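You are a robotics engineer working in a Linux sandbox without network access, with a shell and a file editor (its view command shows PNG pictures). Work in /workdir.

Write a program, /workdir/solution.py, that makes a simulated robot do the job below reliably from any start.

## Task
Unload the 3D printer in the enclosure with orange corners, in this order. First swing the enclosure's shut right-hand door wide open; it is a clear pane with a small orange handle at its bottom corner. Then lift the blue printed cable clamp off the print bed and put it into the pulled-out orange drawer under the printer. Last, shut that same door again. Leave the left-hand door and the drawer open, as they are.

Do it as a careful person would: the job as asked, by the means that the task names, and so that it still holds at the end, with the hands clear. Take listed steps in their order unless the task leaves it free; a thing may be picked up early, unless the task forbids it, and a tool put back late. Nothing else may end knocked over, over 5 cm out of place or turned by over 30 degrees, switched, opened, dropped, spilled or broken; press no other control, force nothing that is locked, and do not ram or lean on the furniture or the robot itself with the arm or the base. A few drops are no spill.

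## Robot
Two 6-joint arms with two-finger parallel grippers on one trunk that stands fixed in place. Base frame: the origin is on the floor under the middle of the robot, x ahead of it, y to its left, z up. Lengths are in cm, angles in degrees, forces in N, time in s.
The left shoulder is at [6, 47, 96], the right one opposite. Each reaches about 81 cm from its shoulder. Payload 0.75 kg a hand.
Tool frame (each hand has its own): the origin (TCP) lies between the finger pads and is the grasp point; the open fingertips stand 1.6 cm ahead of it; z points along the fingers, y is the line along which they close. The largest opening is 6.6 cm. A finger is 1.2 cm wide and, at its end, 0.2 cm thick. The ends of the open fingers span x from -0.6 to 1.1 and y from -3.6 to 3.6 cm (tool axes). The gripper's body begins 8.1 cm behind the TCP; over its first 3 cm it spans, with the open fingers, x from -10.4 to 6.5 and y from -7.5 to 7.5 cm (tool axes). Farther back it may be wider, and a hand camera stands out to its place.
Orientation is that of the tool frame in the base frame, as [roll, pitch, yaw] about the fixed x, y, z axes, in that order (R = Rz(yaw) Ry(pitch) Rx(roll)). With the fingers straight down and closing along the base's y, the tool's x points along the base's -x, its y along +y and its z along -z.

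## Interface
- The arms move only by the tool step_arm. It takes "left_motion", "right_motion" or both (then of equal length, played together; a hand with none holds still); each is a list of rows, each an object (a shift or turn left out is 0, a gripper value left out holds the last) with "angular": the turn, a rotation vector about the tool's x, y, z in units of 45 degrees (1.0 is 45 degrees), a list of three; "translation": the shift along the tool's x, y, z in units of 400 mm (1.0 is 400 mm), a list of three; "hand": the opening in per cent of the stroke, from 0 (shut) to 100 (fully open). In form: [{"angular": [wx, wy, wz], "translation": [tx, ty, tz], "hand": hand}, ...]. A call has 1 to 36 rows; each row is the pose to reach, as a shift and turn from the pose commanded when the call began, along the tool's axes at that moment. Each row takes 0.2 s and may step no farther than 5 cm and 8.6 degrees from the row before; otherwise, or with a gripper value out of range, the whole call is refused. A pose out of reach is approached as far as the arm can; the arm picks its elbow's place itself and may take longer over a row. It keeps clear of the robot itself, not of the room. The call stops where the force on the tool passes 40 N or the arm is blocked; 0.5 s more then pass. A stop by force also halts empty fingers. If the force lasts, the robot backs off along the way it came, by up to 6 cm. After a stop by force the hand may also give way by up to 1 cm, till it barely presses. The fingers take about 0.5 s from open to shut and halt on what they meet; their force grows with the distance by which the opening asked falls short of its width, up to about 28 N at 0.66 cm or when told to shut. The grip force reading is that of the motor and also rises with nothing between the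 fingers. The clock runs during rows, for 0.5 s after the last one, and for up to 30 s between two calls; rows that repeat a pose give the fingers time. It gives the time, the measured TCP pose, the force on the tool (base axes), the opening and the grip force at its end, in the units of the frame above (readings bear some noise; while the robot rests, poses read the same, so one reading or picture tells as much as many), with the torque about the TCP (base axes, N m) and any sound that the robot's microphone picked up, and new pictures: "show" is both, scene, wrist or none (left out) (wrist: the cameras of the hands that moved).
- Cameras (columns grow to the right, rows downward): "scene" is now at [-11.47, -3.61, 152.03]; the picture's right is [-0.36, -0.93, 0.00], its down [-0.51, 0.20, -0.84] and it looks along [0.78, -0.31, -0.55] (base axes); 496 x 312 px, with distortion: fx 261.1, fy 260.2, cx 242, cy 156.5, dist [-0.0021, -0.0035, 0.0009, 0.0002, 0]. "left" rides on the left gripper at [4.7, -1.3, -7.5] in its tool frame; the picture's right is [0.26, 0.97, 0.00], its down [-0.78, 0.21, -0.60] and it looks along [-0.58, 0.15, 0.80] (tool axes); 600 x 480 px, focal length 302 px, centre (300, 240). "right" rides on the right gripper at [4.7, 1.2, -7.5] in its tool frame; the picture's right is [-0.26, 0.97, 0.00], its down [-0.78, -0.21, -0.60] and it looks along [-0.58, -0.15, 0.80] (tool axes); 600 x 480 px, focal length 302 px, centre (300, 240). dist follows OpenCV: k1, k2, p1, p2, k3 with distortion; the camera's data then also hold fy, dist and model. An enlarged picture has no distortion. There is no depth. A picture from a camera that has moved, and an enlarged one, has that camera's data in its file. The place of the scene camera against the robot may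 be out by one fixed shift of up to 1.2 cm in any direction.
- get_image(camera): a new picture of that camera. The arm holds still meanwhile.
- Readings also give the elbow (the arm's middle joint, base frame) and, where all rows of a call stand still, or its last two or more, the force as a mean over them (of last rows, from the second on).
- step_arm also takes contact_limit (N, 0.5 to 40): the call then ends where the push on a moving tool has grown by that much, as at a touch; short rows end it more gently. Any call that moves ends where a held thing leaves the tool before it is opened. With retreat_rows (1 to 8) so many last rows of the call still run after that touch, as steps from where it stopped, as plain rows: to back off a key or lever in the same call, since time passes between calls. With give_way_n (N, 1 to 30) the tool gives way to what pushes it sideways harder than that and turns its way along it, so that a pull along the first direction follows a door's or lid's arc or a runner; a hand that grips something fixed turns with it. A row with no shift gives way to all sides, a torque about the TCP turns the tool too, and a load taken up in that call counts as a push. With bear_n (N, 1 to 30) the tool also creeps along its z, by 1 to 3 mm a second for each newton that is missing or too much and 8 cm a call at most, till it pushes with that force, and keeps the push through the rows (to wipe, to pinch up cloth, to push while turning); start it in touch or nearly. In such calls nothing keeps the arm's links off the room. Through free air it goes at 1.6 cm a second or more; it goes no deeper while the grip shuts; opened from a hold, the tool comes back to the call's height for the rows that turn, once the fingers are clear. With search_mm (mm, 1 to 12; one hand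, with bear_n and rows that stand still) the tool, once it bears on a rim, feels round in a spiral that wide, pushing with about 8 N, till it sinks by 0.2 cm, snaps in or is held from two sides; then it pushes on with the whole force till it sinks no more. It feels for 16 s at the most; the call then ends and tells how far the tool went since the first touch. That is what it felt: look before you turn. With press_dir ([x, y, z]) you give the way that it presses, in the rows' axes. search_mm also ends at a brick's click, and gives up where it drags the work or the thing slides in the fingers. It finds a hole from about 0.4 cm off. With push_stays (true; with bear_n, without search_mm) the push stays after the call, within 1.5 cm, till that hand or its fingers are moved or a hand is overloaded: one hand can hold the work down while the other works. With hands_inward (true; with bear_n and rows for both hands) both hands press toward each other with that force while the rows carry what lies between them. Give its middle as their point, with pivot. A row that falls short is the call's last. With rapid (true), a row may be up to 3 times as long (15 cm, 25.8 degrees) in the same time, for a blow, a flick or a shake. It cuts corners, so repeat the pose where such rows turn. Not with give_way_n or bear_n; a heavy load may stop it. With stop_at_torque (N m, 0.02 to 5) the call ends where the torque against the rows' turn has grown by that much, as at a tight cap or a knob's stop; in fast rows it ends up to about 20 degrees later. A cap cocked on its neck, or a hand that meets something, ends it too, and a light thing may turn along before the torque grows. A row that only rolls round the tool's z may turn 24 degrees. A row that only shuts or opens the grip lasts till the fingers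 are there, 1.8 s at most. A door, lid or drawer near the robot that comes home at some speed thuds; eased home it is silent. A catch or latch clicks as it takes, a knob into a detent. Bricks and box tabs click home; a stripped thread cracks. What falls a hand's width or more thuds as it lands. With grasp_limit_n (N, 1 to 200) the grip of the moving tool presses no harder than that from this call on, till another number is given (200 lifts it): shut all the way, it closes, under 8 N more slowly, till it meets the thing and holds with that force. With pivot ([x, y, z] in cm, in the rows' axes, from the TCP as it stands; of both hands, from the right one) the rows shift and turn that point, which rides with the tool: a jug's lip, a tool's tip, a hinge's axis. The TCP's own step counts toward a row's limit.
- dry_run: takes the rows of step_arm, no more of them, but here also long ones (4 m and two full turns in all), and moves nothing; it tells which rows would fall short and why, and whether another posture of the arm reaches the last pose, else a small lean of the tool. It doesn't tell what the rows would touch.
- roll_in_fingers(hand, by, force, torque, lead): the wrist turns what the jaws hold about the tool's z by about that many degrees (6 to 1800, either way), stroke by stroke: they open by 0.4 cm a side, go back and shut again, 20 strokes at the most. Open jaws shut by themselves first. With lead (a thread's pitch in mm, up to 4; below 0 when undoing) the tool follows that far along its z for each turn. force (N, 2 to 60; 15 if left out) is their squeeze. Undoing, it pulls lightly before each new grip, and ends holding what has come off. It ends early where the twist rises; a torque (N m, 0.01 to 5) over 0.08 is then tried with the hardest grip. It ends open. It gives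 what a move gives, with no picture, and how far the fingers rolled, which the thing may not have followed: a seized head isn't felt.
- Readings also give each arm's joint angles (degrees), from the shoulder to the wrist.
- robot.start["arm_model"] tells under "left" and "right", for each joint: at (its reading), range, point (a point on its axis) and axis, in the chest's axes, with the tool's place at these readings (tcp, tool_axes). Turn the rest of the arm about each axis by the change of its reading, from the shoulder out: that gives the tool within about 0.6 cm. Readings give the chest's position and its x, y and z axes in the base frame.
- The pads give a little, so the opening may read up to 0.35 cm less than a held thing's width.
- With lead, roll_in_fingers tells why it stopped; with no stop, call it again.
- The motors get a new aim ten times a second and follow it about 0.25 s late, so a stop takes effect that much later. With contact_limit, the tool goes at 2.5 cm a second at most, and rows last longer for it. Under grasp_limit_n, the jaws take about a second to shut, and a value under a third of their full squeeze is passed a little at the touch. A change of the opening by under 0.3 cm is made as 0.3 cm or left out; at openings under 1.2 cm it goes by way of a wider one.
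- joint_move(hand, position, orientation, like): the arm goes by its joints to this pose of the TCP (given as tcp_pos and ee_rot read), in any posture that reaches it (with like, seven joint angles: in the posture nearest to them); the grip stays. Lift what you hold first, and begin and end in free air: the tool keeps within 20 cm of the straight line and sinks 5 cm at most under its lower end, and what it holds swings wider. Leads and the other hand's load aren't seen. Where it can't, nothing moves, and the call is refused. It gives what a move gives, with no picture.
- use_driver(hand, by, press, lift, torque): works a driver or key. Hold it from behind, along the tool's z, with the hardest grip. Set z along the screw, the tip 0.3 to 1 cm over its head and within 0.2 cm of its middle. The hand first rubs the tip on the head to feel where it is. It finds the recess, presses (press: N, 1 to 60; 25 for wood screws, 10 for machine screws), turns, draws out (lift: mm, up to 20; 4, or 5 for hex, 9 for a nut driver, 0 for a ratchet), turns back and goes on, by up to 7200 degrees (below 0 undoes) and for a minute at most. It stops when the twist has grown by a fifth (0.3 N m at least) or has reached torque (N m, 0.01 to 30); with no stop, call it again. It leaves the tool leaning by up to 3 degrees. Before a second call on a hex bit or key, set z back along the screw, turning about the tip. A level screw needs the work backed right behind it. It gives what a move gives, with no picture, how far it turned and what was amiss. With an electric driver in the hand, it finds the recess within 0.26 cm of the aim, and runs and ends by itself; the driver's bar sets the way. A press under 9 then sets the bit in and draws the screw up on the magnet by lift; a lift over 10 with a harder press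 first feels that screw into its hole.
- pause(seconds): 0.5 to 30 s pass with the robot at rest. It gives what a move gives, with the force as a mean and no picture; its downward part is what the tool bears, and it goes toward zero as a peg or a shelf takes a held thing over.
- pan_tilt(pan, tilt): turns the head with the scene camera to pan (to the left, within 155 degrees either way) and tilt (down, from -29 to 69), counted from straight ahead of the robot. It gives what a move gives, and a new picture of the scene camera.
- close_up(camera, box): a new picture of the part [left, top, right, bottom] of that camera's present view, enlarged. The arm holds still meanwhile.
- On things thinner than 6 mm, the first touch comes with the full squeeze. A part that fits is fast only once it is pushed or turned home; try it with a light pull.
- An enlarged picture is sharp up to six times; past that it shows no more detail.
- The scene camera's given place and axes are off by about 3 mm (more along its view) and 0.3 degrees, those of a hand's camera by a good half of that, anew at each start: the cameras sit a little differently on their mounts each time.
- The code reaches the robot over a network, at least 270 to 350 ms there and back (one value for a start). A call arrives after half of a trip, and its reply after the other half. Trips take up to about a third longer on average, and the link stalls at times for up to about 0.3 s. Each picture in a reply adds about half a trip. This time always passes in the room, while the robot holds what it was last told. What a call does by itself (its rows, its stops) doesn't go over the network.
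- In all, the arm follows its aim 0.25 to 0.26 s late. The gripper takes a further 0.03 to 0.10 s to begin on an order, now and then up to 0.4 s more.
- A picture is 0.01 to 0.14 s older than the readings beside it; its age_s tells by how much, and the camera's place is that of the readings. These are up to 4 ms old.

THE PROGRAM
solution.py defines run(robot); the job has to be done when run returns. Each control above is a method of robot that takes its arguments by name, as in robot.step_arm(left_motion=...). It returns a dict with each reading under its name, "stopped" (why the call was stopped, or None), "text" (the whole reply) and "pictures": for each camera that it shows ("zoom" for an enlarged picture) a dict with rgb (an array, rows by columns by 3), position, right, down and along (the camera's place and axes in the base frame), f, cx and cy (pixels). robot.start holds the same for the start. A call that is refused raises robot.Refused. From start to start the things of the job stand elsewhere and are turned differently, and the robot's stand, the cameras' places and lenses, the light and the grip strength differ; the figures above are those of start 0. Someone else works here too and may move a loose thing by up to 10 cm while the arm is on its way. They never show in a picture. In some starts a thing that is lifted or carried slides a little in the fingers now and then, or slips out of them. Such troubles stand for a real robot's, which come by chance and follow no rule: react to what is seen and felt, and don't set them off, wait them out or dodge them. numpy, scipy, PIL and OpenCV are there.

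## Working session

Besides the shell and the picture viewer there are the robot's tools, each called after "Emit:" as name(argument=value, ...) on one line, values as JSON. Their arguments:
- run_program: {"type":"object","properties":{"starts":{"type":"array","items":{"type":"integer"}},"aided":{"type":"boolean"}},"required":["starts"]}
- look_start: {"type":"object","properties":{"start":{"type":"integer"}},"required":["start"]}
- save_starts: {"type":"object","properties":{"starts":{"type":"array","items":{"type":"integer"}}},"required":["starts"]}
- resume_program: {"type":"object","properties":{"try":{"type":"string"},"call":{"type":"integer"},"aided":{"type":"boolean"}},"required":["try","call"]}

Start 0 reads:
t: 0.0
left_tcp_pos: [30.03, 46.99, 116.36]
left_ee_rot: [179.9, -0.5, 180.0]
left_wrist_force: [-0.8, 0.4, -0.1]
left_ft_torque: [0.05, -0.04, -0.01]
left_grip_width: 6.6
left_gripper_force: 0.1
left_joint angles: [0.1, -18.9, 0.0, 89.4, -0.1, 110.0, 0.1]
left_elbow: [1.89, 47.01, 126.3]
right_tcp_pos: [27.95, -21.8, 116.66]
right_ee_rot: [-179.5, -0.3, 180.0]
right_wrist_force: [0.7, -0.3, 1.1]
right_ft_torque: [-0.02, -0.02, -0.02]
right_grip_width: 6.6
right_gripper_force: 0.1
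right_joint angles: [49.0, -0.8, 0.0, 70.2, 0.0, 111.2, 48.9]
right_elbow: [9.59, -42.81, 126.11]
chest position: [0.01, 0.01, 95.99]
chest axes: [[1.0, -0.0002, 0.0], [0.0002, 1.0, 0.0], [0.0, 0.0, 1.0]]
head pan, tilt: [-21.3, 33.1]
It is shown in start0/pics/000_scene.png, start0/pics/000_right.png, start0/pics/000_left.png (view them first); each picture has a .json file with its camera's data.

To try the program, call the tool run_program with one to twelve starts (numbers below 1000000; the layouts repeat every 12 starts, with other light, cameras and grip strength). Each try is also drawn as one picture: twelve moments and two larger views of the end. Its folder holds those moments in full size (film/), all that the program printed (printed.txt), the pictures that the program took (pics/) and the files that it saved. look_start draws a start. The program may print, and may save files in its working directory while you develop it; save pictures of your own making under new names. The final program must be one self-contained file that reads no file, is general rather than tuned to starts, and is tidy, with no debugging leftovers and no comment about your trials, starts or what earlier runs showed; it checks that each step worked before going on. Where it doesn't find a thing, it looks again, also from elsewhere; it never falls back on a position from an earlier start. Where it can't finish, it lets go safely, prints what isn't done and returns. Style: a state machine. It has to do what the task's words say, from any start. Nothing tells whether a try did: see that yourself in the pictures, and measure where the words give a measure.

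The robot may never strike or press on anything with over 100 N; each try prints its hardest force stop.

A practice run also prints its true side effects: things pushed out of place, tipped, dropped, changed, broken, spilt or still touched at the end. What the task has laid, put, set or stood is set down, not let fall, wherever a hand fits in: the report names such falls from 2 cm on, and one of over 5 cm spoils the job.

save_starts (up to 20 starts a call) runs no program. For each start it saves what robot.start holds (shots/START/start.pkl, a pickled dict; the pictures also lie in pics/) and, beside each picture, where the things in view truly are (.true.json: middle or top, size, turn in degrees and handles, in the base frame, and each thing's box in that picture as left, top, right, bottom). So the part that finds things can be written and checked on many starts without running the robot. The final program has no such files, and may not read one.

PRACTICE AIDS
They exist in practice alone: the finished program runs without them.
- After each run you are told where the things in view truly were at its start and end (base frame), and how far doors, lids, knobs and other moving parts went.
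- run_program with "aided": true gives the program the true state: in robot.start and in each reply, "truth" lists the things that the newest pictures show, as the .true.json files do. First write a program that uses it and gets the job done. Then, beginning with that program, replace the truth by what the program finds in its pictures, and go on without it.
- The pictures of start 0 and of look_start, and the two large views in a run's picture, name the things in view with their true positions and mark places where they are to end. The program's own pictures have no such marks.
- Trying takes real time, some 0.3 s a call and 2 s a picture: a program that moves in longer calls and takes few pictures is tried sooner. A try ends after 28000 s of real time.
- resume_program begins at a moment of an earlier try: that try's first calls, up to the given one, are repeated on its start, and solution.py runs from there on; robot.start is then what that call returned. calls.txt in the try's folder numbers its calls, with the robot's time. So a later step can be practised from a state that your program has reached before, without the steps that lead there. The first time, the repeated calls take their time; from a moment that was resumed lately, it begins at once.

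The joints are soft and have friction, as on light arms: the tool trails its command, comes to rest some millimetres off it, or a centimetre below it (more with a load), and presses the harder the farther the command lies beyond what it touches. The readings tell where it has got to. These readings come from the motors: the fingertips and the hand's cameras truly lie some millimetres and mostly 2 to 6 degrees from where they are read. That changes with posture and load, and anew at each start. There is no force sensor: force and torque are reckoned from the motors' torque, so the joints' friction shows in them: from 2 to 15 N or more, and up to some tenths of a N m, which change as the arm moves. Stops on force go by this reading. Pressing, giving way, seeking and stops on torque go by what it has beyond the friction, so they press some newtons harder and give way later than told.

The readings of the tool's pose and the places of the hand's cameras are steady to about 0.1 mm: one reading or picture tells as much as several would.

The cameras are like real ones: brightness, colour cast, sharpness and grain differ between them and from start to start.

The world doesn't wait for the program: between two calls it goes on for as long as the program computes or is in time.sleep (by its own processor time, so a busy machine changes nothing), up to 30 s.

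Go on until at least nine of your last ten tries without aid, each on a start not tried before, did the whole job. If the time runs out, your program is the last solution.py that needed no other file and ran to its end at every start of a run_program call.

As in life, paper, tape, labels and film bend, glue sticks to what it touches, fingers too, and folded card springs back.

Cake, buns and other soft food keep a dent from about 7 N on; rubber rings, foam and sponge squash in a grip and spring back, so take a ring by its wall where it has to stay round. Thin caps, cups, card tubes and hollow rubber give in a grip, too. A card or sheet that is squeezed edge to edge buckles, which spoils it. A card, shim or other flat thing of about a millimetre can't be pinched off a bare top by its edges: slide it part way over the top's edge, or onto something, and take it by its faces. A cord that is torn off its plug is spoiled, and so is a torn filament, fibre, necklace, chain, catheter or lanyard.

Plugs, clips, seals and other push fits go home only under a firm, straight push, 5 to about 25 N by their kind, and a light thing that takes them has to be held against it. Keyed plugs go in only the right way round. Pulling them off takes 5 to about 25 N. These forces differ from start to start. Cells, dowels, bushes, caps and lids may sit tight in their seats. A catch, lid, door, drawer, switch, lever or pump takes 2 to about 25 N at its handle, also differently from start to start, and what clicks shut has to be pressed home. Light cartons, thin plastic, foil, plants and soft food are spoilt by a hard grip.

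```bash
cd /workdir; ls -laR . | head -50; cat start0/pics/*.json; nproc; free -g; python3 -c "import cv2, numpy, scipy; print(cv2.__version__, numpy.__version__, scipy.__version__)"; python3 --version
```

```text
.:
total 16
drwxr-xr-x  4 agent agent 4096 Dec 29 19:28 .
drwxr-xr-x 22 root  root  4096 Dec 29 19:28 ..
drwxr-xr-x  2 agent agent 4096 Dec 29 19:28 pics
drwxr-xr-x  3 agent agent 4096 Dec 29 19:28 start0

./pics:
total 8
drwxr-xr-x 2 agent agent 4096 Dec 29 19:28 .
drwxr-xr-x 4 agent agent 4096 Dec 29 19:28 ..

./start0:
total 12
drwxr-xr-x 3 agent agent 4096 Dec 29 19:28 .
drwxr-xr-x 4 agent agent 4096 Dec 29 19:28 ..
drwxr-xr-x 2 agent agent 4096 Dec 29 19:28 pics

./start0/pics:
total 1084
drwxr-xr-x 2 agent agent   4096 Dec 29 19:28 .
drwxr-xr-x 3 agent agent   4096 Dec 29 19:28 ..
-rw-r--r-- 1 agent agent    195 Jan  1  1970 000_left.json
-rw-r--r-- 1 agent agent 405615 Jan  1  1970 000_left.png
-rw-r--r-- 1 agent agent    196 Jan  1  1970 000_right.json
-rw-r--r-- 1 agent agent 432143 Jan  1  1970 000_right.png
-rw-r--r-- 1 agent agent    277 Jan  1  1970 000_scene.json
-rw-r--r-- 1 agent agent 245445 Jan  1  1970 000_scene.png
{"position": [25.45, 45.76, 124.02], "right": [-0.2576, 0.9663, 0.0048], "down": [0.7802, 0.205, 0.5911], "along": [0.5701, 0.1561, -0.8066], "f": 301.7, "cx": 300.0, "cy": 240.0, "age_s": 0.026}{"position": [23.23, -20.56, 124.16], "right": [0.2543, 0.9671, -0.0078], "down": [0.7789, -0.2, 0.5945], "along": [0.5733, -0.1573, -0.8041], "f": 301.7, "cx": 300.0, "cy": 240.0, "age_s": 0.045}{"position": [-11.47, -3.61, 152.03], "right": [-0.3641, -0.9313, 0.0], "down": [-0.5081, 0.1987, -0.8381], "along": [0.7805, -0.3052, -0.5456], "f": 261.1, "cx": 242.0, "cy": 156.5, "fy": 260.2, "dist": [-0.0021, -0.0035, 0.0009, 0.0002, 0], "model":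 "radial", "age_s": 0.047}2
               total        used        free      shared  buff/cache   available
Mem:               3           0           3           0           0           3
Swap:              0           0           0
4.12.0 2.3.5 1.16.1
Python 3.13.15
```

View /workdir/start0/pics/000_scene.png

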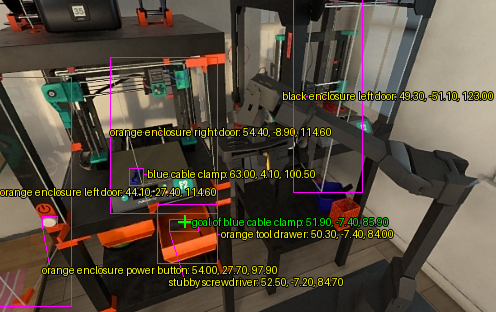

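View /workdir/start0/pics/000_right.png

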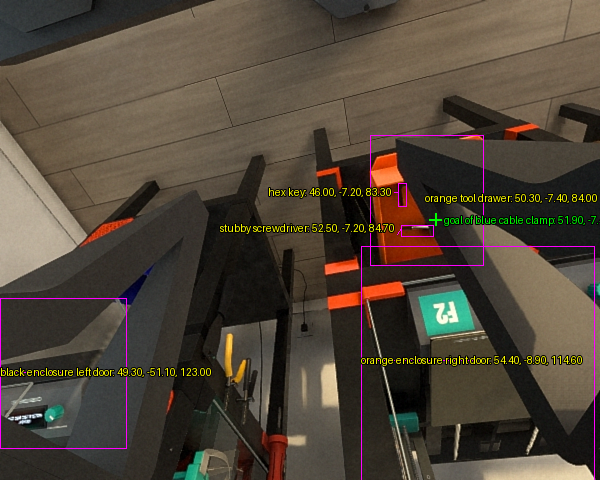

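View /workdir/start0/pics/000_left.png

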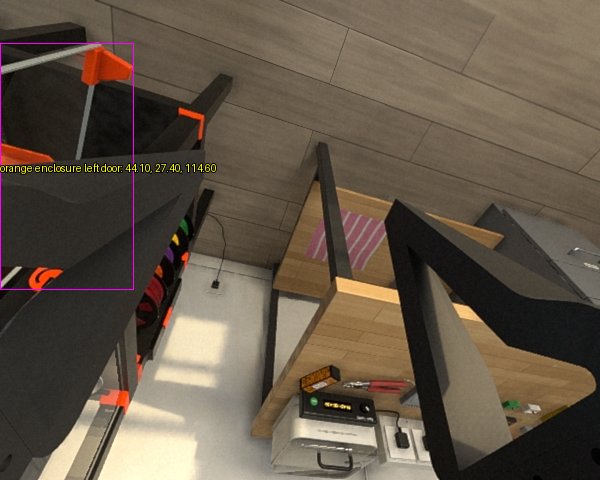

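Emit:
save_starts(starts=[0,1,2,3,4,5,6,7,8,9,10,11])

```text
shots/0: start.pkl, pics/000_scene.true.json, pics/000_right.true.json, pics/000_left.true.json
shots/1: start.pkl, pics/000_scene.true.json, pics/000_right.true.json, pics/000_left.true.json
shots/2: start.pkl, pics/000_scene.true.json, pics/000_right.true.json, pics/000_left.true.json
shots/3: start.pkl, pics/000_scene.true.json, pics/000_right.true.json, pics/000_left.true.json
shots/4: start.pkl, pics/000_scene.true.json, pics/000_right.true.json, pics/000_left.true.json
shots/5: start.pkl, pics/000_scene.true.json, pics/000_right.true.json, pics/000_left.true.json
shots/6: start.pkl, pics/000_scene.true.json, pics/000_right.true.json, pics/000_left.true.json
shots/7: start.pkl, pics/000_scene.true.json, pics/000_right.true.json, pics/000_left.true.json
shots/8: start.pkl, pics/000_scene.true.json, pics/000_right.true.json, pics/000_left.true.json
shots/9: start.pkl, pics/000_scene.true.json, pics/000_right.true.json, pics/000_left.true.json
shots/10: start.pkl, pics/000_scene.true.json, pics/000_right.true.json, pics/000_left.true.json
shots/11: start.pkl, pics/000_scene.true.json, pics/000_right.true.json, pics/000_left.true.json
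```

Emit:
look_start(start=1)

```text
t: 0.0
left_tcp_pos: [27.33, 31.78, 116.67]
left_ee_rot: [179.6, -0.3, -180.0]
left_wrist_force: [-1.0, -0.3, -0.6]
left_ft_torque: [0.0, 0.01, -0.02]
left_grip_width: 6.6
left_gripper_force: 0.0
left_joint angles: [35.6, -14.7, 0.0, 85.0, -0.1, 110.2, 35.5]
left_elbow: [4.5, 48.09, 126.5]
right_tcp_pos: [30.04, -47.01, 115.84]
right_ee_rot: [180.0, -0.3, -179.9]
right_wrist_force: [0.4, 1.0, 0.3]
right_ft_torque: [-0.02, 0.07, 0.01]
right_grip_width: 6.6
right_gripper_force: 0.1
right_joint angles: [0.0, -19.3, 0.0, 90.8, 0.0, 108.9, -0.2]
right_elbow: [1.71, -47.01, 126.3]
chest position: [-0.0, 0.03, 96.0]
chest axes: [[1.0, 0.0, 0.0], [0.0, 1.0, 0.0], [0.0, 0.0, 1.0]]
head pan, tilt: [11.6, 34.6]
pictures: runs/002_start1/pics/000_scene.png, runs/002_start1/pics/000_right.png, runs/002_start1/pics/000_left.png
```

```bash
cd /workdir; cat shots/0/pics/000_scene.true.json; echo; python3 -c "
import pickle
d=pickle.load(open('shots/0/start.pkl','rb'))
for k,v in d.items():
    if k!='pictures': print(k, v)
for k,v in d['pictures'].items(): print(k,{a:(b if a!='rgb' else b.shape) for a,b in v.items()})
"; ls shots/0/pics
```

```text
{"time_s": 0.0, "things": [{"name": "orange enclosure right door", "centre": [54.4, -8.9, 114.6], "handles": [[52.5, 1.2, 93.6]], "moves": "turns", "axis": [0.0, 0.0, 1.0], "pivot": [54.4, -19.6, 93.0], "now": 0.0, "shut_open": [0.0, 130.0], "box": [110, 57, 217, 213]}, {"name": "blue cable clamp", "centre": [63.0, 4.1, 100.5], "size": [2.5, 7.0, 1.9], "yaw": -105.0, "tilt": 0, "foot_top_z": [99.5, 101.4], "box": [129, 168, 143, 185]}, {"name": "orange tool drawer", "centre": [50.3, -7.4, 84.0], "handles": [[40.7, -7.4, 82.9]], "moves": "slides", "axis": [-1.0, 0.0, 0.0], "now": 13.0, "shut_open": [0.0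, 16.0], "box": [157, 204, 217, 263]}, {"name": "orange enclosure left door", "centre": [44.1, 27.4, 114.6], "handles": [[34.8, 31.8, 93.6]], "moves": "turns", "axis": [0.0, 0.0, -1.0], "pivot": [54.4, 24.6, 93.0], "now": 105.0, "shut_open": [0.0, 130.0], "box": [-15, 77, 71, 306]}, {"name": "orange enclosure power button", "centre": [54.0, 27.7, 97.9], "handles": [[53.4, 27.7, 97.9]], "moves": "slides", "axis": [1.0, 0.0, 0.0], "now": -0.0, "shut_open": [0.0, 0.3], "box": [42, 216, 57, 227]}, {"name": "black enclosure left door", "centre": [49.3, -51.1, 123.0], "handles": [[38.3, -49.3, 117.4]], "moves": "turns", "axis": [0.0, 0.0, -1.0], "pivot": [59.0, -52.6, 96.9], "now": 99.0, "shut_open": [0.0, 130.0], "box": [293, -2, 362, 192]}, {"name": "hex key", "centre": [46.0, -7.2, 83.3], "size": [9.5, 3.6, 0.5], "yaw": -86.0, "tilt": 0, "foot_top_z": [83.1, 83.6], "handles": [[44.4, -6.4, 83.3]]}, {"name": "stubby screwdriver", "centre": [52.5, -7.2, 84.7], "size": [9.5, 3.6, 3.3], "yaw": -95.0, "tilt": 0, "foot_top_z": [83.1, 86.4], "handles": [[52.7, -4.6, 84.7]], "box": [169, 219, 198, 231]}]}
stopped None
text t: 0.0
left_tcp_pos: [30.03, 46.99, 116.36]
left_ee_rot: [179.9, -0.5, 180.0]
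left_wrist_force: [-0.8, 0.4, -0.1]
left_ft_torque: [0.05, -0.04, -0.01]
left_grip_width: 6.6
left_gripper_force: 0.1
left_joint angles: [0.1, -18.9, 0.0, 89.4, -0.1, 110.0, 0.1]
left_elbow: [1.89, 47.01, 126.3]
right_tcp_pos: [27.95, -21.8, 116.66]
right_ee_rot: [-179.5, -0.3, 180.0]
right_wrist_force: [0.7, -0.3, 1.1]
right_ft_torque: [-0.02, -0.02, -0.02]
right_grip_width: 6.6
right_gripper_force: 0.1
right_joint angles: [49.0, -0.8, 0.0, 70.2, 0.0, 111.2, 48.9]
right_elbow: [9.59, -42.81, 126.11]
chest position: [0.01, 0.01, 95.99]
chest axes: [[1.0, -0.0002, 0.0], [0.0002, 1.0, 0.0], [0.0, 0.0, 1.0]]
head pan, tilt: [-21.3, 33.1]
t 0.0
left_tcp_pos [30.03, 46.99, 116.36]
left_ee_rot [179.9, -0.5, 180.0]
left_wrist_force [-0.8, 0.4, -0.1]
left_ft_torque [0.05, -0.04, -0.01]
left_grip_width 6.6
left_gripper_force 0.1
left_joint angles [0.1, -18.9, 0.0, 89.4, -0.1, 110.0, 0.1]
left_elbow [1.89, 47.01, 126.3]
right_tcp_pos [27.95, -21.8, 116.66]
right_ee_rot [-179.5, -0.3, 180.0]
right_wrist_force [0.7, -0.3, 1.1]
right_ft_torque [-0.02, -0.02, -0.02]
right_grip_width 6.6
right_gripper_force 0.1
right_joint angles [49.0, -0.8, 0.0, 70.2, 0.0, 111.2, 48.9]
right_elbow [9.59, -42.81, 126.11]
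chest position [0.01, 0.01, 95.99]
chest axes [[1.0, -0.0002, 0.0], [0.0002, 1.0, 0.0], [0.0, 0.0, 1.0]]
head pan, tilt [-21.3, 33.1]
arm_model {'left': {'at': [0.12, -18.89, 0.0, 89.38, -0.1, 110.04, 0.1], 'range': [[-175.0, 175.0], [-104.0, 70.0], [0.0, 0.0], [2.0, 178.0], [-175.0, 175.0], [-105.0, 126.0], [-175.0, 175.0]], 'point': [[6.0, 47.0, -4.81], [6.0, 47.0, 0.0], [6.0, 47.0, 0.0], [1.92, 47.01, 30.31], [20.77, 46.97, 36.99], [30.2, 46.95, 40.33], [30.1, 46.97, 29.86]], 'axis': [[0.0, 0.0, -1.0], [0.0021, 1.0, 0.0], [0.0, 0.0, 0.0], [0.0021, 1.0, 0.0], [-0.9426, 0.002, -0.3339], [0.0015, 1.0, 0.0017], [0.0094, -0.0017, 1.0]], 'slides': [False, False, False, False, False, False, False], 'tcp': [30.02, 46.98, 20.36], 'tool_axes': [[-1.0, -0.001, 0.0086], [-0.001, 1.0, 0.0017], [-0.0086, 0.0017, -1.0]]}, 'right': {'at': [48.96, -0.8, 0.0, 70.2, -0.04, 111.17, 48.86], 'range': [[-175.0, 175.0], [-104.0, 70.0], [0.0, 0.0], [2.0, 178.0], [-175.0, 175.0], [-105.0, 126.0], [-175.0, 175.0]], 'point': [[6.0, -47.0, -4.8], [6.0, -47.0, 0.0], [6.0, -47.0, 0.0], [9.63, -42.83, 30.08], [21.92, -28.7, 37.12], [28.07, -21.64, 40.64], [28.01, -21.73, 30.16]], 'axis': [[0.0, 0.0, 1.0], [-0.7543, 0.6565, 0.0], [0.0, 0.0, 0.0], [-0.7543, 0.6565, 0.0], [0.6145, 0.7061, 0.3519], [-0.7541, 0.6567, -0.0006], [-0.006, -0.0079, -1.0]], 'slides': [False, False, False, False, False, False, False], 'tcp': [27.96, -21.8, 20.66], 'tool_axes': [[-1.0, -0.0007, 0.0052], [-0.0008, 1.0, -0.0079], [-0.0052, -0.0079, -1.0]]}}
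scene {'position': array([-11.47,  -3.61, 152.03]), 'right': array([-0.3641, -0.9313,  0.    ]), 'down': array([-0.5081,  0.1987, -0.8381]), 'along': array([ 0.7805, -0.3052, -0.5456]), 'f': 261.1, 'cx': 242.0, 'cy': 156.5, 'fy': 260.2, 'dist': array([-0.0021, -0.0035,  0.0009,  0.0002,  0.    ]), 'model': 'radial', 'age_s': 0.047, 'rgb': (312, 496, 3)}
right {'position': array([ 23.23, -20.56, 124.16]), 'right': array([ 0.2543,  0.9671, -0.0078]), 'down': array([ 0.7789, -0.2   ,  0.5945]), 'along': array([ 0.5733, -0.1573, -0.8041]), 'f': 301.7, 'cx': 300.0, 'cy': 240.0, 'age_s': 0.045, 'rgb': (480, 600, 3)}
left {'position': array([ 25.45,  45.76, 124.02]), 'right': array([-0.2576,  0.9663,  0.0048]), 'down': array([0.7802, 0.205 , 0.5911]), 'along': array([ 0.5701,  0.1561, -0.8066]), 'f': 301.7, 'cx': 300.0, 'cy': 240.0, 'age_s': 0.026, 'rgb': (480, 600, 3)}
000_left.json
000_left.png
000_left.true.json
000_right.json
000_right.png
000_right.true.json
000_scene.json
000_scene.png
000_scene.true.json
```

```bash
cd /workdir; mkdir -p tmp; python3 -c "
import pickle,cv2,numpy as np
ims=[]
for s in range(12):
    d=pickle.load(open(f'shots/{s}/start.pkl','rb'))
    im=d['pictures']['scene']['rgb'][:,:,::-1].copy()
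    cv2.putText(im,str(s),(5,20),0,0.7,(0,255,255),2)
    ims.append(im)
cv2.imwrite('tmp/all.png',np.vstack([np.hstack(ims[i*3:i*3+3]) for i in range(4)]))
cv2.imwrite('tmp/s0.png',cv2.resize(ims[0],None,fx=3,fy=3,interpolation=cv2.INTER_CUBIC))
"
```

```text
(no output)
```

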